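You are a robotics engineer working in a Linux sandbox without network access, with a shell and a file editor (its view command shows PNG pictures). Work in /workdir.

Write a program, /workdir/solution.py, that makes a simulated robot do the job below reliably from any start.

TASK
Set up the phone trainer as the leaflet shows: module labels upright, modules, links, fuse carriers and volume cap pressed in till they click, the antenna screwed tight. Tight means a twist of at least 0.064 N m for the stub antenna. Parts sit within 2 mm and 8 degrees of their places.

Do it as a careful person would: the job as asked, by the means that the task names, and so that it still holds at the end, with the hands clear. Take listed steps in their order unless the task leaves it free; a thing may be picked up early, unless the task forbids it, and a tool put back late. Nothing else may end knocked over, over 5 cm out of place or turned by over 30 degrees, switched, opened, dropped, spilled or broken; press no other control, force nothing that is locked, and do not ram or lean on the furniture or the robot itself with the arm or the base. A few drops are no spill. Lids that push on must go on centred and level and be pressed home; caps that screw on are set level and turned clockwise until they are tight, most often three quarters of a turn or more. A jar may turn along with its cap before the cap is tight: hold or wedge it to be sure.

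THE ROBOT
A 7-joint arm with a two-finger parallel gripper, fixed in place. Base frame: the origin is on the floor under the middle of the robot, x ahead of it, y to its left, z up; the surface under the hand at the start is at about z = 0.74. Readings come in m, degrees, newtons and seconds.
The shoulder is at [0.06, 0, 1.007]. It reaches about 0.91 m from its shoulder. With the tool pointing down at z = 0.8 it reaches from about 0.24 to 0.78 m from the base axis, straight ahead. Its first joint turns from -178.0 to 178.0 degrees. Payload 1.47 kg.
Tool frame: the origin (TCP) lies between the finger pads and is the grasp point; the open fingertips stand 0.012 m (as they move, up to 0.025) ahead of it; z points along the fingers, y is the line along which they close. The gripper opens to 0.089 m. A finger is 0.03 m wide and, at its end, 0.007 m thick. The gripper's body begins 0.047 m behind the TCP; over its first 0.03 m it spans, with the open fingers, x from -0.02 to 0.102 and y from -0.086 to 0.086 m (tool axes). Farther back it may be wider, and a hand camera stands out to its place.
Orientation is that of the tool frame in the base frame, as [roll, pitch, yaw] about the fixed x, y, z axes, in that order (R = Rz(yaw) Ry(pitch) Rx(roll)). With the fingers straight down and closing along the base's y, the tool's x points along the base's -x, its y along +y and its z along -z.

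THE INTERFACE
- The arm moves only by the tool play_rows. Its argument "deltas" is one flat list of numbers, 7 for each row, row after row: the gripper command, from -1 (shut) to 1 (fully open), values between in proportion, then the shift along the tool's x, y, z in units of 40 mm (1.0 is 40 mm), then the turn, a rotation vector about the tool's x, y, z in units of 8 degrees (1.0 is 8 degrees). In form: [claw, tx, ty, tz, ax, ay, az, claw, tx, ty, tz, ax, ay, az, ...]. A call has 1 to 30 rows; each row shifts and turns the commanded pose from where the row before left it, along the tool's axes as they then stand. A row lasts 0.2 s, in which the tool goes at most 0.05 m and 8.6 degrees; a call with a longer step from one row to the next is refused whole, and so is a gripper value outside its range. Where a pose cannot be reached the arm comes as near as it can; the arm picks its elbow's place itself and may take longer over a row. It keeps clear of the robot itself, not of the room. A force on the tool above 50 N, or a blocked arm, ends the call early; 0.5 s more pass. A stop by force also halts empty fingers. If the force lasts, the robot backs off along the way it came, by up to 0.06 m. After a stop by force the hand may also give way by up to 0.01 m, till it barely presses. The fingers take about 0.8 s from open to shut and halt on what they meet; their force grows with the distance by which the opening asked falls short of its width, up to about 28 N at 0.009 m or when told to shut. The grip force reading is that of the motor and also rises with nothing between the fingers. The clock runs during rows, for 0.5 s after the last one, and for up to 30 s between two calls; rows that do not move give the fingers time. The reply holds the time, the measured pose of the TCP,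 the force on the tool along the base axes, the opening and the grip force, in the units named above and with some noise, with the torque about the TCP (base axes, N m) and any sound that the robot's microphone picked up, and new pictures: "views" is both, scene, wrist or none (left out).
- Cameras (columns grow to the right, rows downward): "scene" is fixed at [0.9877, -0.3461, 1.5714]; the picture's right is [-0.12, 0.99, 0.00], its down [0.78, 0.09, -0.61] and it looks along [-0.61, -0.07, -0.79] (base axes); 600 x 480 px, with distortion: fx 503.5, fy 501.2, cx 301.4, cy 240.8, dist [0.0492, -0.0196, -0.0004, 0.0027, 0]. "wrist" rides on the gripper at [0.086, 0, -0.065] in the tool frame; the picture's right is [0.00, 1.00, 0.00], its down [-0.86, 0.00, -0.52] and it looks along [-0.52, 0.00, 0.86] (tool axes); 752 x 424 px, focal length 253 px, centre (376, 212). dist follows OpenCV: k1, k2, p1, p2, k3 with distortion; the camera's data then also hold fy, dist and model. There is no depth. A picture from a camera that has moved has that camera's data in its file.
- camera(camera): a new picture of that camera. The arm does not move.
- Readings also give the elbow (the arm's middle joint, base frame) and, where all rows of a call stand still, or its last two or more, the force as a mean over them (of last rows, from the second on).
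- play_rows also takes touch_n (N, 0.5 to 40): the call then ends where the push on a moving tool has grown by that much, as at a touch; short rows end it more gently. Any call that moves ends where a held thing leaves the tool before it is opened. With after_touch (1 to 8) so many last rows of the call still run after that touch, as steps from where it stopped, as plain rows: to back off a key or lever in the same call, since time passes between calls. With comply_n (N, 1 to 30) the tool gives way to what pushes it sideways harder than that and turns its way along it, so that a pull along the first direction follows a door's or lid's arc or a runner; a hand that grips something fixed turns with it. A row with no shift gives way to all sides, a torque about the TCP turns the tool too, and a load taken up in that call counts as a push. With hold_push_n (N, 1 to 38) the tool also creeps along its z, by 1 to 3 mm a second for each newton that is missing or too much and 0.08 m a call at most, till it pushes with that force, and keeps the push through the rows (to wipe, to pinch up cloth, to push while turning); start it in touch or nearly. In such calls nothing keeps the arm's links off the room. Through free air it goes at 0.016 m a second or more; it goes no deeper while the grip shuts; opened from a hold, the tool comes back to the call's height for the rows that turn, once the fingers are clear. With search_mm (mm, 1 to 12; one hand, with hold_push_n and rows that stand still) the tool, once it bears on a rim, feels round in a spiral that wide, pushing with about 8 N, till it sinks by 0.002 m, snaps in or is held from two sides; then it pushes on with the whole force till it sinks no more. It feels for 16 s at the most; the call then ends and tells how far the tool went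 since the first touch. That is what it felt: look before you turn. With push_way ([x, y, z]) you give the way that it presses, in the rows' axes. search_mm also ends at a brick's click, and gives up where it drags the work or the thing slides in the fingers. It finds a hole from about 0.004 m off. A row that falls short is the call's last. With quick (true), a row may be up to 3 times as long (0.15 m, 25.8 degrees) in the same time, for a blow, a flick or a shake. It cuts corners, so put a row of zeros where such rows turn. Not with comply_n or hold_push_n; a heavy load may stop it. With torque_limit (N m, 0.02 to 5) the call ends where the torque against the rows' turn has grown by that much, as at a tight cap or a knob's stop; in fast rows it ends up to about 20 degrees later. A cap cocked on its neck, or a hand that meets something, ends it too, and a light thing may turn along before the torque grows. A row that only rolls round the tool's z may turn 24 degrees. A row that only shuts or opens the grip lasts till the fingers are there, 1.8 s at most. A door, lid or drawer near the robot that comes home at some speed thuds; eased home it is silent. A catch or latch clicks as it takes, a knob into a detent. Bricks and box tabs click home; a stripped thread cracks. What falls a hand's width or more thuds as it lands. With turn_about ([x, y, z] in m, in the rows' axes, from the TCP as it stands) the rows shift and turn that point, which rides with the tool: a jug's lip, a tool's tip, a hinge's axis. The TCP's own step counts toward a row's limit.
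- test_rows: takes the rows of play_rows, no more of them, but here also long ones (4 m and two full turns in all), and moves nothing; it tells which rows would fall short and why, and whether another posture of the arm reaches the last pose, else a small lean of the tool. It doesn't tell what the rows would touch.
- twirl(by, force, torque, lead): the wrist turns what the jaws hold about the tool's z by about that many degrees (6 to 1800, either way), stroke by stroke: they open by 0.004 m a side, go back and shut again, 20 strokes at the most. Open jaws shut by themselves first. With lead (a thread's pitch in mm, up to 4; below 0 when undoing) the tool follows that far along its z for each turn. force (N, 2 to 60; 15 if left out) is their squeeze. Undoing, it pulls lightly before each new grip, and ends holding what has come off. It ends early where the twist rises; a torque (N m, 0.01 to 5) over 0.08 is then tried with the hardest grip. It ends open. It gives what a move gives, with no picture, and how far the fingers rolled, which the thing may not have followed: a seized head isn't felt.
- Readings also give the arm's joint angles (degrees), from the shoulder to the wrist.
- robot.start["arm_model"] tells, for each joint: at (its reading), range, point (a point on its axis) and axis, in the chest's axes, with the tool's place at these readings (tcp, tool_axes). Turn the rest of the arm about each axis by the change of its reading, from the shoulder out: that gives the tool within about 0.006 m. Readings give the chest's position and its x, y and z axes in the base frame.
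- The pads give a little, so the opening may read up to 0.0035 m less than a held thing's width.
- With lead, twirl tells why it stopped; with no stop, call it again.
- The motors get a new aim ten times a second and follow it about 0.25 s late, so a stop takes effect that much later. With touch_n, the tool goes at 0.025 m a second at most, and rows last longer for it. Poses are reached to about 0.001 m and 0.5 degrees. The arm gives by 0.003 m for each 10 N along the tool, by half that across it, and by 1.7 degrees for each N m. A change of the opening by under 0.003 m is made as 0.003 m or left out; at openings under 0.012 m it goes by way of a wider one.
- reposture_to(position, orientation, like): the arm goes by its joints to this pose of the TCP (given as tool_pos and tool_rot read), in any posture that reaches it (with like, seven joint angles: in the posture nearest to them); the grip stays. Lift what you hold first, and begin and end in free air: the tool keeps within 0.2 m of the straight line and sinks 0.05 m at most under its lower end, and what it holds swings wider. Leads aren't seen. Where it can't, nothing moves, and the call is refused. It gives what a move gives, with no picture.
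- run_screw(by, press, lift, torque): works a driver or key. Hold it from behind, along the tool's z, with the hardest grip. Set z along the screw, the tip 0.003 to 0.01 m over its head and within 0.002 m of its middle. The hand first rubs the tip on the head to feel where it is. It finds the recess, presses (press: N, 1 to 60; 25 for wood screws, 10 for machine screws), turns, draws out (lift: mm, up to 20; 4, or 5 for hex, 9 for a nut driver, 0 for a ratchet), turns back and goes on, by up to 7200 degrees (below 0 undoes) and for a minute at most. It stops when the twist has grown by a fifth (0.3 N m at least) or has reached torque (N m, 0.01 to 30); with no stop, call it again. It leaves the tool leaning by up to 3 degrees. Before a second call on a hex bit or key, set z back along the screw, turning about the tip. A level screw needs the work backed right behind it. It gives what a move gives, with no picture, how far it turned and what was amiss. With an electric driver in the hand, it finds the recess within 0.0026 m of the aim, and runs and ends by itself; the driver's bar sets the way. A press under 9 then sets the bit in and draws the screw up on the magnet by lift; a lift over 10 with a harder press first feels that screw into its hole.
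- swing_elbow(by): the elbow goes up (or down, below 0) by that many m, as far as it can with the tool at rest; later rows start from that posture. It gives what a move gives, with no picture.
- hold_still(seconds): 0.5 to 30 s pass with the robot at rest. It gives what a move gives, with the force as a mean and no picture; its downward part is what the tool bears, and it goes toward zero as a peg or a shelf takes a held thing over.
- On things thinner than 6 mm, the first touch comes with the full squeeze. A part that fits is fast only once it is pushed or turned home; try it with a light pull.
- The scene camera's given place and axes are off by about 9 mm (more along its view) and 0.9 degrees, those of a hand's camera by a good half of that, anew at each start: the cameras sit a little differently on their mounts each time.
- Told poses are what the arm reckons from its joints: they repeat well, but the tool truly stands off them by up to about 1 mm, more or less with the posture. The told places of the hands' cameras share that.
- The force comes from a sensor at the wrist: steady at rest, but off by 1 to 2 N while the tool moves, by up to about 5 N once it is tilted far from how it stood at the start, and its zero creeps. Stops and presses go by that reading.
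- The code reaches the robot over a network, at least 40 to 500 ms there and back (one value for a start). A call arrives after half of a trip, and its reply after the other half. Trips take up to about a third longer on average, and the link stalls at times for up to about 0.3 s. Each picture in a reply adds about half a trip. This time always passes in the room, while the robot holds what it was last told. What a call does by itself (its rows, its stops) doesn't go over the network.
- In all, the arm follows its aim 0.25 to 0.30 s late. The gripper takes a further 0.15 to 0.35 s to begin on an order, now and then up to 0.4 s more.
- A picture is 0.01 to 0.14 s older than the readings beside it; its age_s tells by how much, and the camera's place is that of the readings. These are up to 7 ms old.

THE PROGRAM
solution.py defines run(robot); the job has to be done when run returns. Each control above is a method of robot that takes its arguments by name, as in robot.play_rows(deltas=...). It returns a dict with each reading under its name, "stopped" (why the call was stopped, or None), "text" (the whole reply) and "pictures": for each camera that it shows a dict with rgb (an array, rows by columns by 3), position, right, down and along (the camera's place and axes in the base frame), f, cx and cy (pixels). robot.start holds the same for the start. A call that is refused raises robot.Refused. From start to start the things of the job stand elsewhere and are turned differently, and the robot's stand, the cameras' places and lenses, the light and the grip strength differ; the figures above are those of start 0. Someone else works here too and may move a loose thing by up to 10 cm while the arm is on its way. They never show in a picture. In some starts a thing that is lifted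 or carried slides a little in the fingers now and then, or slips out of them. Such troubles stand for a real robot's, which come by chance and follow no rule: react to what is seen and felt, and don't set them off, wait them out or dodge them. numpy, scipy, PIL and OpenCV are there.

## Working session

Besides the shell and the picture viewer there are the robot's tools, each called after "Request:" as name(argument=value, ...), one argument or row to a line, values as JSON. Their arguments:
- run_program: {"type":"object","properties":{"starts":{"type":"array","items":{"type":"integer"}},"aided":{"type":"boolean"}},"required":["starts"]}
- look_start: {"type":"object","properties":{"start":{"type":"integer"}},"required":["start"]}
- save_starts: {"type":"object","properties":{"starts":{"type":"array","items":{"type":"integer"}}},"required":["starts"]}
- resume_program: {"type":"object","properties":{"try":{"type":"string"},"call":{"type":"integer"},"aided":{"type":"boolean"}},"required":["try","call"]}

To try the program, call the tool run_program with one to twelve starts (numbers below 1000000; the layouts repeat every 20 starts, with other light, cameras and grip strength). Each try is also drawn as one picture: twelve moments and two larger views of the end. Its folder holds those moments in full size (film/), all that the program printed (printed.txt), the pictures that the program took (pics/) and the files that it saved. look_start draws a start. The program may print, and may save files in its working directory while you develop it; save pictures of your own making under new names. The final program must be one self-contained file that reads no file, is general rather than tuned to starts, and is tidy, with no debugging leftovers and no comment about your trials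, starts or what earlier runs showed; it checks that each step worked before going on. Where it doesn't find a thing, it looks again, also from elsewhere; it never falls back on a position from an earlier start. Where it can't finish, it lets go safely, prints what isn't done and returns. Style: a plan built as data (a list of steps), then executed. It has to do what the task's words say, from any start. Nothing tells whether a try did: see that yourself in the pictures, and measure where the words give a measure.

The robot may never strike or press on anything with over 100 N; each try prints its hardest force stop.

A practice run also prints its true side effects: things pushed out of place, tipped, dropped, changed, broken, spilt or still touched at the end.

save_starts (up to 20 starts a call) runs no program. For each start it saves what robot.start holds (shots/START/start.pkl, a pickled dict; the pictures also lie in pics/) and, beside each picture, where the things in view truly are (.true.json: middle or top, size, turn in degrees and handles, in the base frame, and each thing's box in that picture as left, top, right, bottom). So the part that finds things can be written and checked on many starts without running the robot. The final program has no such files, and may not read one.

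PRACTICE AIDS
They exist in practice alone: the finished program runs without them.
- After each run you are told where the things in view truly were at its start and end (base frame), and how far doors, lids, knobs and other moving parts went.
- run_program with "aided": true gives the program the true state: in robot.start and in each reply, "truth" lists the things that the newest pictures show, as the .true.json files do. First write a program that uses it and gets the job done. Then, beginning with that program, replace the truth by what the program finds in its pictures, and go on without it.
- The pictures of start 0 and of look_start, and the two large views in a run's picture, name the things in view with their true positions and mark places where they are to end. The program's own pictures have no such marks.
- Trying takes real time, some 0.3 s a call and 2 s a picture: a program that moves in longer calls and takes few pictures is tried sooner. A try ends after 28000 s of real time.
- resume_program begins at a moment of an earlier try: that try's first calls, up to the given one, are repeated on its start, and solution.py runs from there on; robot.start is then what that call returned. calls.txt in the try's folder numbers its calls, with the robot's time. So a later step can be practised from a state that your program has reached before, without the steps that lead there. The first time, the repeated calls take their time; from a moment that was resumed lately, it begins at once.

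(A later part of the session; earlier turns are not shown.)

```bash
cd /workdir && cat src/e_chain.py src/f_arm.py src/g_bench.py
```

```text
# ---------------------------------------------------------------- the arm

class Chain:
    """The arm's joints and links, to choose postures that keep clear of the leaflet."""

    SWINGS = (0, 20, -20, 40, -40, 60, -60, 75, 90)

    def __init__(self, start):
        model = start["arm_model"]
        chest = pose_of(np.transpose(start["chest axes"]), start["chest position"])
        self.zero, self.limits = np.array(model["at"]), np.array(model["range"])
        self.points, self.axes = apply(chest, model["point"]), unit(np.array(model["axis"]) @ chest[:3, :3].T)
        self.tool = chest @ pose_of(np.transpose(model["tool_axes"]), model["tcp"])
        self.shoulder = self.points[1]
        self.hand = [*finger_boxes(0.06)[-2:], np.array([(-0.02, 0.102), (-0.086, 0.086), (-0.09, -0.047)])]
        self.obstacle = None

    def forward(self, joints):
        """The tool's pose, and each joint's point and axis."""
        pose, points, axes = np.eye(4), [], []
        for point, axis, change in zip(self.points, self.axes, np.radians(joints - self.zero)):
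            points.append(apply(pose, point))
            axes.append(pose[:3, :3] @ axis)
            rotation = cv2.Rodrigues(axis * change)[0]
            pose = pose @ pose_of(rotation, point - rotation @ point)
        return pose @ self.tool, np.array(points), np.array(axes)

    def solve(self, pose, seed):
        """Joint angles for a pose, near the seed and with its swing (the third joint); or None."""
        joints = np.array(seed, float)
        for _ in range(40):
            now, points, axes = self.forward(joints)
            miss = np.r_[pose[:3, 3] - now[:3, 3], 0.3 * cv2.Rodrigues(pose[:3, :3] @ now[:3, :3].T)[0].ravel()]
            if np.linalg.norm(miss) < 0.0003:
                joints = (joints + 180) % 360 - 180
                free = np.all((joints > self.limits[:, 0] + 5) & (joints < self.limits[:, 1] - 5))
                return joints if free and joints[3] > 36 and joints[5] > 16 else None
            slopes = np.vstack([np.cross(axes, now[:3, 3] - points).T, 0.3 * axes.T])
            slopes[:, 2] = 0
            change = slopes.T @ np.linalg.solve(slopes @ slopes.T + 1e-4 * np.eye(6), miss)
            joints += np.degrees(change / max(1, np.abs(change).max() / 0.35))
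        return None

    def room(self, joints):
        """How far the arm and the open hand keep from the obstacle."""
        if self.obstacle is None:
            return np.inf
        tool, points, axes = self.forward(joints)
        elbow, wrist, ahead = points[3], points[4], tool[:3, 2]
        forearm = wrist - 0.17 * axes[4]
        links = [(points[1], points[2] - 0.06 * axes[2], 0.05), (wrist, points[6] - 0.07 * ahead, 0.045),
                 (points[6] - 0.1 * ahead, tool[:3, 3] - 0.09 * ahead, 0.05), (forearm, wrist, 0.045)]
        for side in (-1, 1):
            links += [(elbow + side * 0.045 * axes[3], forearm, 0.046), (elbow + side * 0.045 * axes[3], elbow, 0.05),
                      (forearm, wrist + side * 0.05 * axes[5], 0.042)]
        gaps = [box_gap(apply(inverse(tool), self.obstacle), limits) for limits in self.hand]
        for start, end, radius in links:
            share = np.clip((self.obstacle - start) @ (end - start) / np.sum((end - start) ** 2), 0, 1)
            gaps.append(np.linalg.norm(self.obstacle - start - share[:, None] * (end - start), axis=1).min() - radius)
        return min(gaps)

    def posture(self, *poses):
        """The joint angles for the first pose whose swing suits all the poses best, and the room it leaves."""
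        toward = np.degrees(np.arctan2(*(poses[0][:3, 3] - self.shoulder)[1::-1]))
        roll = (toward - yaw_of(poses[0] @ turn("z", 90)) - 90 + 180) % 360 - 180
        seeds = {0: (toward, 45, 0, 75, 0, 45, roll)}
        best = (-np.inf, None, -np.inf)
        for swing in self.SWINGS:
            seed = np.array(seeds[min(seeds, key=lambda known: abs(known - swing))], float)
            seed[2] = swing
            first = self.solve(poses[0], seed)
            if first is None:
                continue
            seeds[swing] = first
            solved = [first] + [self.solve(pose, first) for pose in poses[1:]]
            if all(joints is not None for joints in solved):
                room = min(self.room(joints) for joints in solved)
                best = max(best, (min(room, 0.06) - 0.0001 * abs(swing), first, room), key=lambda option: option[0])
                if room > 0.06:
                    break
        return best[1:]


class Arm:
    """Moves the tool and keeps the newest readings."""

    def __init__(self, robot):
        self.robot, self.chain = robot, Chain(robot.start)
        self.opening, self.clicks, self.picture = MAX_OPENING, 0, None
        self.read(robot.start)
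        self.aim, self.free_force = self.pose, self.force

    def read(self, reply):
        self.pose = pose_of(Rotation.from_euler("xyz", reply["tool_rot"], degrees=True).as_matrix(), reply["tool_pos"])
        self.joints = np.array(reply["joint angles"], float)
        self.force = np.array(reply.get("mean force", reply["force"]), float)
        self.moment = np.array(reply["moment"], float)
        self.width, self.stopped, self.text = reply["grip_width"], reply["stopped"], reply["text"]
        self.picture = reply.get("pictures", {}).get("wrist")
        self.clicks += any("heard" in line and ("snap" in line or "click" in line) for line in self.text.splitlines())
        if self.stopped:
            self.aim = self.pose
        if "left the tool" in self.text:
            raise Trouble("it has slipped out of the fingers")

    def move(self, *poses, still=0, step=0.04, loaded=False, look=False, **options):
        """Goes straight from pose to pose, then rests for some rows. True if nothing stopped it.

        Under load the tool lags its aim, so the rows then go on from the aim.
        """
        if not loaded:
            self.aim = self.pose
        changes = []
        for pose in poses:
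            start = self.aim
            count = int(max(distance(start, pose) / step, angle(start, pose) / 8)) + 1
            for share in np.arange(1, count + 1) / count:
                following = between(start, pose, share)
                changes.append(six_of(inverse(self.aim) @ following))
                self.aim = following
        claw = float(np.clip(2 * self.opening / MAX_OPENING - 1, -1, 1))
        rows = [(claw, *change[:3] / 0.04, *np.degrees(change[3:]) / 8) for change in changes + [np.zeros(6)] * still]
        for first in range(0, len(rows), 30):
            views = "wrist" if look and first + 30 >= len(rows) else "none"
            self.read(self.robot.play_rows(deltas=np.ravel(rows[first:first + 30]).tolist(), views=views, **options))
            if "out of reach" in self.text:
                raise Trouble("the arm falls short of a pose")
            if self.stopped:
                return False
        return True

    def set_opening(self, opening, look=False):
        self.opening = opening
        self.move(still=3, look=look)

    def snapshot(self):
        """The hand camera's picture from where the tool is."""
        if self.picture is None:
            self.move(still=1, look=True)
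        return self.picture

    def lowest(self, pose, load):
        """The height of the lowest point of the hand and of what it carries (points in the tool's frame)."""
        return apply(pose, np.vstack([corners_of(hand_boxes(self.width)), load]))[:, 2].min()

    def route(self, goal, posture, floor, load):
        """Legs (pose, joints) to a goal: up, across with everything above the floor, and down."""
        chain = self.chain
        for height in floor + np.array([0.002, 0.015, 0.03, 0.06, 0.1, 0.15, 0.2, 0.25, 0.3]):
            up, over = (raised(pose, max(height - self.lowest(pose, load), 0)) for pose in (self.pose, goal))
            legs = [(up, chain.solve(up, self.joints) if distance(up, self.pose) else self.joints),
                    (over, chain.solve(over, posture)), (goal, chain.solve(goal, posture))]
            if any(joints is None for _, joints in legs):
                continue
            across = np.linspace(legs[0][1], legs[1][1], 24)
            need = min(0.03, chain.room(legs[0][1]), chain.room(legs[2][1])) - 0.003
            if all(self.lowest(chain.forward(joints)[0], load) > floor and chain.room(joints) > need for joints in across):
                return legs
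        raise Trouble("there is no free way for the arm")

    def travel(self, goal, posture, floor, load):
        """Goes to a goal in free air and ends in the given posture's swing."""
        for pose, joints in self.route(goal, posture, floor, load):
            if distance(pose, self.pose) < 0.003 and angle(pose, self.pose) < 1 and abs(joints[2] - self.joints[2]) < 10:
                continue
            if np.abs(joints - self.joints).max() < 15 and abs(joints[2] - self.joints[2]) < 10:
                self.move(pose)
            else:
                self.reposture(pose, joints)
            if self.stopped:
                raise Trouble(f"the arm was stopped: {self.stopped}")

    def reposture(self, pose, joints):
        orientation = Rotation.from_matrix(pose[:3, :3]).as_euler("xyz", degrees=True)
        try:
            self.read(self.robot.reposture_to(position=pose[:3, 3].tolist(), orientation=orientation.tolist(),
                                              like=joints.tolist()))
        except self.robot.Refused as refusal:
            raise Trouble(f"the arm refused a move: {refusal}") from None

    def push(self, limit, deepest, rim=np.inf):
        """Presses straight down till a click, a force or a height of the TCP, then relaxes. True at a click.

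        While the TCP is higher than rim, a light force ends it. The arm bends
        outward as it pushes, so its aim is drawn inward to match.
        """
        start, clicks, aside = self.pose, self.clicks, np.zeros(3)
        inward = unit((self.chain.shoulder - start[:3, 3]) * (1, 1, 0))
        for depth in np.arange(0.003, 0.06, 0.003):
            bend = max(depth - 0.001 - (start[2, 3] - self.pose[2, 3]), 0)
            self.move(shift(*(aside + 0.42 * bend * inward - depth * UP)) @ start, still=2, loaded=True)
            load, height = self.force - self.free_force, self.pose[2, 3]
            aside += 0.0002 * load * (1, 1, 0)
            if self.clicks > clicks or self.stopped or height < deepest or load[2] > (LIGHT_PUSH if height > rim else limit):
                break
        self.move(pose_of(start[:3, :3], self.pose[:3, 3]), still=2, step=0.01, loaded=True)
        return self.clicks > clicks


# ---------------------------------------------------------------- the bench

def hand_pose(x, y, z, yaw, lean):
    """The tool pointing down. At yaw 0 it closes along y, the camera toward x; lean tips the hand away from the camera."""
    return level((x, y, z), yaw) @ turn("x", 180) @ turn("y", lean)


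FIRST_LOOKS = [hand_pose(0, 0.04, 0.16, -90, 15), hand_pose(0, 0.03, 0.22, -90, 20), hand_pose(0.03, 0, 0.2, 0, 20)]
CALIBRATION_LOOKS = [hand_pose(0, -0.03, 0.086, -90, 25), hand_pose(0, 0.05, 0.086, -90, -15),
                     hand_pose(-0.03, 0, 0.106, 180, 0), hand_pose(0.03, 0, 0.086, 0, 25)]
SURVEYS = [
    [hand_pose(0.33, 0.02, 0.10, 0, 0), hand_pose(-0.32, 0.078, 0.15, -90, 20)],
    [hand_pose(-0.27, 0.03, 0.11, 0, 5), hand_pose(0.29, 0.095, 0.15, -90, 20)],
    [hand_pose(0.42, 0.1, 0.13, -90, 20), hand_pose(0.22, -0.04, 0.13, -90, 25), hand_pose(0, -0.04, 0.13, -90, 25),
     hand_pose(-0.22, -0.02, 0.13, -90, 25), hand_pose(-0.42, 0.14, 0.13, -90, 20)],
]
SWEEP = [(0, 0), (0.27, 0), (-0.3, 0), (0.14, -0.1), (-0.14, -0.1), (0.42, 0.1), (-0.42, 0.1)]
NO_LOAD = np.zeros((0, 3))


class Bench:
    """What is known of the panel, the leaflet and the parts, and the looking that keeps it so."""

    def __init__(self, robot):
        self.robot, self.arm = robot, Arm(robot)
        self.mount, self.white, self.panel = np.eye(4), np.full(3, 200.0), None
        self.loose, self.nests, self.mounted = [], [], {}

    def seat(self, step, panel=None):
        """The pose in which a step's part is to end."""
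        return (self.panel if panel is None else panel) @ shift(*step.place, KINDS[step.kind].seat)

    def standing(self):
        return self.loose + [Part(step.kind, step.colour, self.seat(step)) for step in self.mounted]

    def floor(self):
        """The height above which the hand and its load pass over everything but the leaflet."""
        return max([self.panel[2, 3] + 0.024] + [part.points[:, 2].max() for part in self.standing()]) + 0.012

    def bodies(self):
        """The known things that a part cannot lie in, as (hull, pose)."""
        nests = [(NEST_BODIES[kind], pose) for kind, pose in self.nests]
        return [(PANEL_BODY, self.panel), *nests, *(body for part in self.standing() for body in part.blockers())]

    def obstacles(self, but=None):
        """Points on the edges of everything that stands up from the panel and the mat."""
        parts = [part for part in self.standing() if part is not but]
        nests = self.nests + [(part.kind, part.pose) for part in self.loose if part is not but and part.model.foot]
        return np.vstack([apply(self.panel, PANEL_RIM), *(part.points for part in parts),
                          *(apply(pose, NEST_BODIES[kind].points) for kind, pose in nests)])

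    def go(self, goal, *then, load=NO_LOAD):
        """Travels to a pose, in a posture that also suits the poses that are to follow."""
        posture, room = self.arm.chain.posture(goal, *then)
        if room < LEAST_ROOM:
            raise Trouble("a place is out of the arm's reach")
        self.arm.travel(goal, posture, self.floor(), load)

    def view(self, but=None):
        """The hand camera's view, with the fingers and the known things as what may hide others."""
        view = View(self.arm.snapshot(), self.mount, self.white)
        view.blockers = [(box(*limits), self.arm.pose) for limits in finger_boxes(self.arm.width)]
        view.blockers += [(PANEL_BODY, self.panel), (LEAFLET_BODY, self.leaflet)]
        view.blockers += [blocker for part in self.standing() if part is not but for blocker in part.blockers()]
        return view

    def open_up(self):
        """Finds the panel and the leaflet, calibrates the hand camera and looks for the parts."""
        self.find_furniture()
        behind = inverse(self.panel) @ self.leaflet
        views = [self.find_panel_by_hand(0.07)]
        for look in CALIBRATION_LOOKS:
            self.go(self.panel @ look)
            views.append(self.view())
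        sightings = [find_sockets(view, self.panel, 0.025) for view in views]
        if sum(len(points) >= 12 for points, _ in sightings) < 4:
            raise Trouble("too few sockets show to calibrate the camera")
        self.mount, self.panel, miss = calibrate(views, sightings, self.panel)
        note("calibrated", six_of(self.mount) * 1e3, self.panel[:3, 3] * 1e3, yaw_of(self.panel), miss, [len(p) for p, _ in sightings])
        if miss > 0.3:
            raise Trouble("the camera's calibration does not fit")
        self.place_leaflet(self.panel @ behind)
        self.white = np.median(views[0].colours(views[0].project(apply(self.panel, SOCKETS + (0, 0.01, 0)))), 0) / PANEL_TINT
        self.survey(SURVEYS[0])

    def find_furniture(self):
        """The panel and the leaflet, roughly, from the scene camera; the hand rises out of the way between looks."""
        picture = self.robot.start["pictures"]["scene"]
        for _ in range(3):
            view = View(picture)
            panel = find_panel(view, view.on_plane(view.centre, TABLE_HEIGHT), 0.6, [TABLE_HEIGHT + PANEL_HEIGHT])
            for half_turn in (0, 180) if panel is not None else ():
                self.panel = panel @ turn("z", half_turn)
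                leaflet = find_leaflet(view, self.panel)
                if leaflet is not None:
                    return self.place_leaflet(leaflet)
            self.arm.move(raised(self.arm.pose, 0.08))
            picture = self.robot.camera(camera="scene")["pictures"]["scene"]
        raise Trouble("the panel and its leaflet are not in sight")

    def place_leaflet(self, pose):
        xs, ys = (np.linspace(-size / 2, size / 2, count) for size, count in zip(LEAFLET_FACE, (36, 14)))
        self.leaflet, self.arm.chain.obstacle = pose, apply(pose, [(x, y, 0) for x in xs for y in ys])

    def find_panel_by_hand(self, span, load=NO_LOAD):
        """Looks at the whole panel from above; gives the view in which it was found."""
        for look in FIRST_LOOKS:
            self.go(self.panel @ look, load=load)
            view = self.view()
            view.blockers = view.blockers[:6]
            found = find_panel(view, self.panel[:3, 3], span, self.panel[2, 3] + np.arange(-0.021, 0.022, 0.007))
            if found is not None:
                self.panel = min((found, found @ turn("z", 180)), key=lambda pose: angle(pose, self.panel))
                return view
        raise Trouble("the hand camera does not find the panel")

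    def track_panel(self, view):
        """The panel's pose as this view shows it, or None if it is no longer where it was."""
        view.blockers = [blocker for blocker in view.blockers if blocker[0] is not PANEL_BODY]
        anchors = find_sockets(view, self.panel, 0.002)
        panel, support = fit_shape([view], PANEL, self.panel, (0.002, 0.002, 0.0007, 0.15, 0.15, 0.5), (4, 2, 1.5), anchors=anchors)
        note("panel", six_of(inverse(self.panel) @ panel) * 1e3, round(support, 2), len(anchors[0]))
        if support < 0.45 and view.sees(apply(self.panel, PANEL.marks[0][0])).sum() > 12 and len(anchors[0]) < 8:
            return None
        self.panel = level((*panel[:2, 3], self.panel[2, 3]), yaw_of(panel))
        return panel

    def ground(self, position):
        """A frame on the mat, turned like the panel."""
        return level((*position[:2], self.panel[2, 3] - PANEL_HEIGHT), yaw_of(self.panel))

    def survey(self, looks):
        """Looks for loose parts from some poses and notes those that are new."""
        for look in looks:
            try:
                self.go(self.panel @ look)
            except Trouble:
                continue
            known, self.loose = self.loose, []
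            view = self.view()
            middle = view.on_plane(view.centre, self.panel[2, 3])
            found = find_parts(view, self.ground(middle), (0.22, 0.2))
            for part in sorted(known + found, key=lambda part: -part.trust):
                clear = PANEL_BODY.gap(apply(inverse(self.panel), part.pose[:3, 3])) > 0.01
                if clear and part.plausible and all(distance(part.pose, other.pose) > 0.015 for other in self.loose):
                    self.loose.append(part)
            note("survey", *(f"{p.colour} {p.kind[:4]} {(inverse(self.panel) @ p.pose)[:2, 3] * 1e3} {p.support:.2f};" for p in self.loose))

    def views_of(self, point):
        """Views of a place on the panel or the mat from all the sides that the hand can take."""
        x, y, _ = apply(inverse(self.panel), point)
        height = self.floor() - self.panel[2, 3] + 0.05
        for yaw in (-90, 0, 180, 90, -45, -135):
            try:
                self.go(self.panel @ hand_pose(x, y, height, yaw, 12))
            except Trouble:
                continue
            yield self.view()

    def find_fallen(self, kind, colour, near):
        """Looks for a part that may lie any way, first round a place and then everywhere."""
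        size, tried = 0.036 if kind == "module" else 0.02, []
        heights = self.panel[2, 3] + np.arange(-0.025, 0.05, 0.003)
        self.arm.set_opening(MAX_OPENING)
        for place in [near, *sorted(apply(self.panel, np.c_[SWEEP, np.zeros(len(SWEEP))]), key=lambda place: np.linalg.norm(place - near))]:
            for view in itertools.islice(self.views_of(place), 2):
                found = [(merit, np.array([view.on_plane(pixel, height) for height in heights]))
                         for merit, pixel in patches(view, colour, size * view.focal[0] / (view.eye[2] - self.panel[2, 3] + 0.03))]
                found = [(merit - 2 * np.linalg.norm(line[6, :2] - place[:2]), line) for merit, line in found]
                for merit, line in sorted(found, key=lambda patch: -patch[0])[:4]:
                    if merit < -0.05 or any(np.linalg.norm(line - other, axis=1).min() < 0.008 for other in tried):
                        continue
                    tried.append(line[6])
                    note("patch", merit, apply(inverse(self.panel), line[6]) * 1e3)
                    views = list(itertools.islice(self.views_of(line[6]), 3))
                    part = len(views) > 1 and fit_fallen(views, kind, colour, line, self.panel, self.bodies())
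                    if part:
                        note("found", part.support, part.propped, (inverse(self.panel) @ part.pose)[:3, 3] * 1e3, part.pose[2, :3])
                        return part
        raise Trouble("it is not to be found")
```

```bash
cd /workdir && cat src/h_hand.py src/i_righter.py src/z_dev.py
```

```text
# ---------------------------------------------------------------- holding a part

# pose: the tool's in the part's frame; width: the part's between the fingers.
Grip = namedtuple("Grip", "pose width cost")

FREE_SPOTS = [(0.41, 0.07), (0.41, 0.0), (-0.21, 0.0), (-0.21, 0.08)]


class Hand:
    """Grips a part, keeps track of it in the fingers, carries it and sets it down."""

    def __init__(self, bench):
        self.bench, self.arm = bench, bench.arm
        self.part, self.held = None, None

    def room(self, part, tool, opening, gap=0.002):
        """How freely the arm takes a pose at a part; below 0 the hand would come within gap of something else."""
        points = apply(inverse(tool), self.bench.obstacles(but=part))
        if min(box_gap(points, limits) for limits in hand_boxes(opening)) < gap:
            return -1.0
        return self.arm.chain.posture(tool, raised(tool, 0.06))[1]

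    def suits(self, pose):
        """Whether the held part can be set down at a pose as it is gripped."""
        return self.room(self.part, self.tool_for(pose), self.arm.width + 2 * CLEARANCE, 0.0002) >= LEAST_ROOM

    def tool_for(self, pose):
        return pose @ inverse(self.held)

    def load(self):
        """The held part's outermost points, in the tool's frame."""
        return NO_LOAD if self.part is None else apply(self.held, WHOLE_SHAPES[self.part.kind].points)

    def hover(self, tool):
        """Brings the hand over a pose, with all of it and its load just above everything that stands."""
        height = self.bench.floor() + 0.003 - self.arm.lowest(tool, self.load())
        self.bench.go(raised(tool, height), tool, load=self.load())

    def rise(self):
        """Goes straight up till the hand and its load are above everything that stands."""
        arm = self.arm
        height = max(self.bench.floor() + 0.003 - arm.lowest(arm.pose, self.load()), 0.015)
        arm.move(raised(arm.pose, 0.014), raised(arm.pose, height), step=0.02)

    def close_on(self, part, grip):
        """Shuts the fingers on a part that lies between them."""
        self.arm.set_opening(0.0, look=True)
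        self.part, self.held = part, inverse(self.arm.pose) @ part.pose
        if not -0.004 < self.arm.width - grip.width < 0.003:
            self.release()
            raise Trouble("the fingers did not close on it")

    def release(self, play=CLEARANCE):
        self.part, self.held = None, None
        self.arm.set_opening(self.arm.width + 2 * play)

    def track_held(self, view):
        """Checks how the part sits in the fingers, and notes it anew if it has slid."""
        arm, shape = self.arm, self.part.model.shape
        if arm.width < EMPTY_WIDTH:
            raise Trouble("it has slipped out of the fingers")
        old = arm.pose @ self.held
        pose, support = best_fit(view, shape, [raised(old, -drop) for drop in np.arange(0, 0.013, 0.002)],
                                 (0.0003, 0.0003, 0.0015, 0.2, 0.2, 0.2))
        middle = arm.pose @ shift(0, 0, fingertip(arm.width) - 0.008)
        swings = [middle @ shift(x, 0, z) @ turn("y", pitch) @ inverse(middle) @ old
                  for x in (-0.003, 0, 0.003) for z in (0, 0.003, 0.006) for pitch in (-12, -6, 0, 6, 12)]
        swung, better = best_fit(view, shape, swings, (0.0015, 0.0005, 0.0015, 0.3, 3, 0.3), arm.pose)
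        note("held", (inverse(old) @ pose)[:3, 3] * 1e3, round(support, 2), "or", six_of(inverse(old) @ swung) * 1e3, round(better, 2), arm.width)
        if better > support + 0.15:
            pose, support = swung, better
        if support < 0.35:
            raise Trouble("it does not sit in the fingers as it should")
        if distance(pose, old) > 0.0012 or angle(pose, old) > 2:
            self.held = inverse(arm.pose) @ pose
        view.blockers += [(hull, pose) for hull in shape.hulls]

    def set_in(self, seat, force):
        """Lowers the held part's foot into its hole, feeling round for it if need be. True at a click."""
        arm, lead = self.arm, self.part.model.lead
        clicks, arm.free_force = arm.clicks, arm.force
        home = self.tool_for(seat)
        if arm.move(raised(home, lead + 0.003), raised(home, -0.002), touch_n=5) or arm.clicks > clicks:
            return arm.clicks > clicks
        note("inserted", six_of(inverse(seat) @ arm.pose @ self.held) * 1e3)
        rim = max(home[2, 3] + lead - 0.0035, arm.pose[2, 3] - 0.003)
        if not arm.push(force, home[2, 3] - 0.002, rim) and arm.pose[2, 3] > rim:
            arm.move(still=5, hold_push_n=LIGHT_PUSH, search_mm=4, push_way=(-arm.pose[2, :3]).tolist())
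            note("searched", six_of(inverse(seat) @ arm.pose @ self.held) * 1e3)
            if arm.clicks == clicks and arm.pose[2, 3] > rim:
                raise Trouble("it does not go in")
        return arm.clicks > clicks

    def park(self, nest):
        """Stands the held part in an empty nest."""
        arm, bench, part = self.arm, self.bench, self.part
        self.hover(self.tool_for(nest))
        arm.move(self.tool_for(raised(nest, part.model.lead + 0.007)), still=2, look=True, touch_n=6)
        self.track_held(bench.view())
        self.set_in(nest, LIGHT_PUSH)
        note("parked", (inverse(nest) @ arm.pose @ self.held)[:3, 3] * 1e3)
        if distance(arm.pose @ self.held, nest) > 0.005:
            raise Trouble("it does not go down in the nest")
        bench.add_loose(Part(part.kind, part.colour, nest))
        self.release()
        self.rise()

    def lay(self, tool):
        """Lowers the hand to a pose, or till something touches the mat, and lets go there."""
        self.hover(tool)
        self.arm.move(raised(tool, 0.02), still=2, touch_n=6)
        self.arm.move(raised(tool, -0.001), touch_n=3)
        note("laid", (inverse(tool) @ self.arm.pose)[:3, 3] * 1e3)
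        self.release()
        self.rise()

    def free_spots(self, but=None):
        """Points of the mat at which nothing stands."""
        obstacles = self.bench.obstacles(but)
        spots = apply(self.bench.panel, [(x, y, -PANEL_HEIGHT) for x, y in FREE_SPOTS])
        return [spot for spot in spots if np.linalg.norm((obstacles - spot)[:, :2], axis=1).min() > 0.035]

    def put_aside(self):
        """Lays the held part on a free spot, however it sits in the fingers."""
        for spot, yaw in itertools.product(self.free_spots(), (-90, 0, 180, 90)):
            tool = self.bench.ground(spot) @ hand_pose(0, 0, fingertip(self.arm.width) + 0.002, yaw, 0)
            if self.room(None, tool, self.arm.width + 2 * CLEARANCE) >= FAIR_ROOM:
                self.hover(tool)
                self.arm.move(tool, touch_n=3)
                self.release()
                return self.rise()
        raise Trouble("there is no free spot to put it down")


# ---------------------------------------------------------------- standing a fallen part up

LEANS = (0, 15, -15, 30, -30, 38, -38, 45, -45, 52, 60)
PLAY = 0.0045

# One move with a fallen part: its grip, the pose in which it is put down, and the nest if that is in one.
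Move = namedtuple("Move", "grip pose nest")


def lying_grips(part, ground):
    """Ways to take a part as it lies, with the hand above a height."""
    model, pose = part.model, part.pose
    spine = np.linspace(0, model.top, 22)[:, None] * UP
    for axis, width in enumerate((*model.sides, model.top + model.foot)[:3 if model.foot else 2]):
        if abs(pose[2, axis]) > 0.55:
            continue
        down = unit(pose[:3, axis] * pose[2, axis] - UP)
        middle = apply(pose, (model.top - model.foot * (axis == 2)) / 2 * UP)
        corners, tip = corners_of(hand_boxes(width)), fingertip(width)
        for side, lean, slide, back in itertools.product((1, -1), LEANS, (0, -0.006, 0.006), (0, 0.005)):
            across = side * pose[:3, axis]
            frame = pose_of(np.c_[np.cross(across, down), across, down], middle)
            tool = frame @ shift(slide, 0, 0) @ turn("y", lean) @ shift(0, 0, 0.009 - tip)
            sunk = max(ground + 0.002 - apply(tool, corners)[:, 2].min(), 0)
            tool = shift(*(sunk / down[2] - back) * down) @ tool
            x, _, z = apply(inverse(tool) @ pose, spine).T
            covered = np.mean((np.abs(x) < 0.0145) & (z < tip - 0.0005)) * model.top
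            if covered > 0.0045 and (axis < 2 or not slide):
                yield Grip(inverse(pose) @ tool, width, 0.3 * abs(lean) - 2000 * min(covered, 0.012) + 20 * (axis == 2))


class Righter:
    """Brings a fallen part upright into a nest or onto the mat, laying it down on the way where one move won't do."""

    def __init__(self, hand):
        self.hand, self.bench, self.arm = hand, hand.bench, hand.arm
        self.known = {}

    def options(self, part, slack):
        """Pairs of a grip and a rest whose tilt is at most slack more than the part's, the best first."""
        options = []
        for grip in lying_grips(part, ground_under(part.middle, self.bench.panel)[2]):
            corners = corners_of(hand_boxes(grip.width))
            for rest in rests_of(part.kind):
                tool, upright = rest @ grip.pose, tilt_of(rest) < 1
                change = np.degrees(np.arccos(np.clip(rest[2, :3] @ part.pose[2, :3], -1, 1)))
                if abs(tool[2, 1]) > 0.1 or tool[2, 2] > -0.4 or tilt_of(rest) > tilt_of(part.pose) + slack:
                    continue
                pose = rested(part.kind, rest, np.zeros(3))
                drop = max(0.002 - apply(pose @ grip.pose, corners)[:, 2].min(), 0)
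                if drop < (0.0005 if upright and part.model.foot else 0.006) and change < (55 if part.propped else 100):
                    lean = 180 - tilt_of(tool)
                    cost = 100 * (not upright) + tilt_of(rest) + grip.cost + 0.3 * lean + 4000 * drop
                    options.append((cost, grip, raised(pose, drop)))
        return [option[1:] for option in sorted(options, key=lambda option: option[0])]

    def places(self, part, pose):
        """Where a part may be put down in a rest (its pose on a level top), as (pose, nest)."""
        if tilt_of(pose) < 1 and part.model.foot:
            nests = [nest for kind, nest in self.bench.nests if KINDS[kind].sides[1] >= part.model.sides[1]]
            nests.sort(key=lambda nest: distance(nest, self.bench.panel))
            return [(nest @ turn("z", half), nest) for nest in nests for half in (0, 180)]
        return [(self.bench.ground(spot) @ turn("z", yaw) @ pose, None)
                for spot in self.hand.free_spots() for yaw in range(0, 360, 45)]

    def fits(self, part, pose, grip, gap):
        key = tuple((pose @ grip.pose).round(4).ravel())
            self.known[key] = self.hand.room(part, pose @ grip.pose, grip.width + 2 * PLAY, gap) >= FAIR_ROOM

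    def plan(self, part, slack=50):
        """The first of the moves that bring a part upright, or None."""
        for grip, rest in self.options(part, slack):
            if not self.fits(part, part.pose, grip, 0.001):
                continue
            for pose, nest in self.places(part, rest):
                if self.fits(part, pose, grip, 0.002) and (tilt_of(pose) < 1 or self.leads_on(part, pose)):
                    return Move(grip, pose, nest)
        return None

    def leads_on(self, part, pose):
        """Whether a part that is laid down in a pose can be brought upright from there."""
        lying = Part(part.kind, part.colour, pose)
        lying.pose = rested(part.kind, pose, ground_under(lying.middle, self.bench.panel))
        key = (part.kind, *lying.pose.round(3).ravel())
            self.known[key] = self.plan(lying, -20) is not None

    def take(self, part, grip):
        """Grips a part as it lies, and lifts it."""
        hand, arm, tool = self.hand, self.arm, part.pose @ grip.pose
        back = unit(UP - tool[:3, 1] * tool[2, 1])
        near = shift(*0.03 * back) @ tool
        hand.hover(near)
        arm.set_opening(grip.width + 2 * PLAY)
        if not arm.move(near, tool, still=1, touch_n=5):
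            raise Trouble("the fingers met something on the way down")
        hand.close_on(part, grip)
        pose = arm.pose @ shift(0, (grip.pose[:3, 1] @ grip.pose[:3, 3]) * -1, 0) @ inverse(tool) @ part.pose
        hand.rise()


np.set_printoptions(suppress=True, precision=2, linewidth=200)
import builtins
NOTES = open('notes.txt', 'w')
def log(*a): builtins.print(*a, file=NOTES, flush=True)
def print(*a): builtins.print(*a); log(*a)
def note(*a): log("   .", *a)
class Logged:
    def __init__(s, robot): s.r = robot; s.start = robot.start; s.Refused = robot.Refused; s.n = 0; s.log = []
    def __getattr__(s, name):
        def call(**k):
            r = getattr(s.r, name)(**k); s.n += 1
            extra = [l for l in r['text'].split('\n') if not l.startswith(('clock', 'tool_', 'force', 'mean force', 'moment', 'grip_w', 'finger_f', 'joint', 'elbow', 'chest', 'stops so far'))]
            extra = ['TOUCH' if 'changed by as much' in l else l for l in extra]
            s.log.append((name, k, {a: b for a, b in r.items() if a != 'pictures'}, list(r.get('pictures', {}))))
            if 'tool_pos' in r:
                B = np.array([[.7071, .7071, 0], [-.7071, .7071, 0], [0, 0, 1]])
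                log('#%d %s t%.0f' % (s.n, name[:4], r['clock']), (B @ (np.array(r['tool_pos']) - (.414, -.484, .774)) * 1e3).round(1), 'F', (B @ r.get('mean force', r['force'])).round(1), 'w', r['grip_width'], 'J', np.round(r['joint angles']).astype(int), *[a for a in k if a in ('touch_n', 'search_mm')], *r.get('pictures', {}), *extra)
            return r
        return call
run_plain = run
RESUME = None
def run(robot):
    import pickle, traceback
    robot = Logged(robot); states = {}
    plain = lambda p: (p.kind, p.colour, p.pose, p.support, p.seen_close)
    complete, open_up = Fitter.complete, Bench.open_up
    def logged_complete(s, step):
        b = s.bench
        if b.mounted.get(step): return
        note("=====", robot.n, tuple(step))
        states[robot.n] = dict(mount=b.mount, white=b.white, panel=b.panel, leaflet=b.leaflet, loose=[plain(p) for p in b.loose], nests=list(b.nests), mounted={tuple(k): v for k, v in b.mounted.items()}, opening=s.arm.opening)
        return complete(s, step)
    def resumed(b):
        d = pickle.load(open('/workdir/runs/%s/states.pkl' % RESUME[0], 'rb'))[RESUME[1]]
        b.mount, b.white, b.panel, b.leaflet, b.nests, b.arm.opening = d['mount'], d['white'], d['panel'], d['leaflet'], d['nests'], d['opening']
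        b.mounted = {Step(*k): v for k, v in d['mounted'].items()}
        for p in d['loose']: b.loose.append(Part(*p[:4])); b.loose[-1].seen_close = p[4]
        b.place_leaflet(b.leaflet)
    Fitter.complete = logged_complete
    if RESUME: Bench.open_up = resumed
    try: run_plain(robot)
    finally:
        Fitter.complete, Bench.open_up = complete, open_up
        pickle.dump(robot.log, open('log.pkl', 'wb')); pickle.dump(states, open('states.pkl', 'wb'))
```

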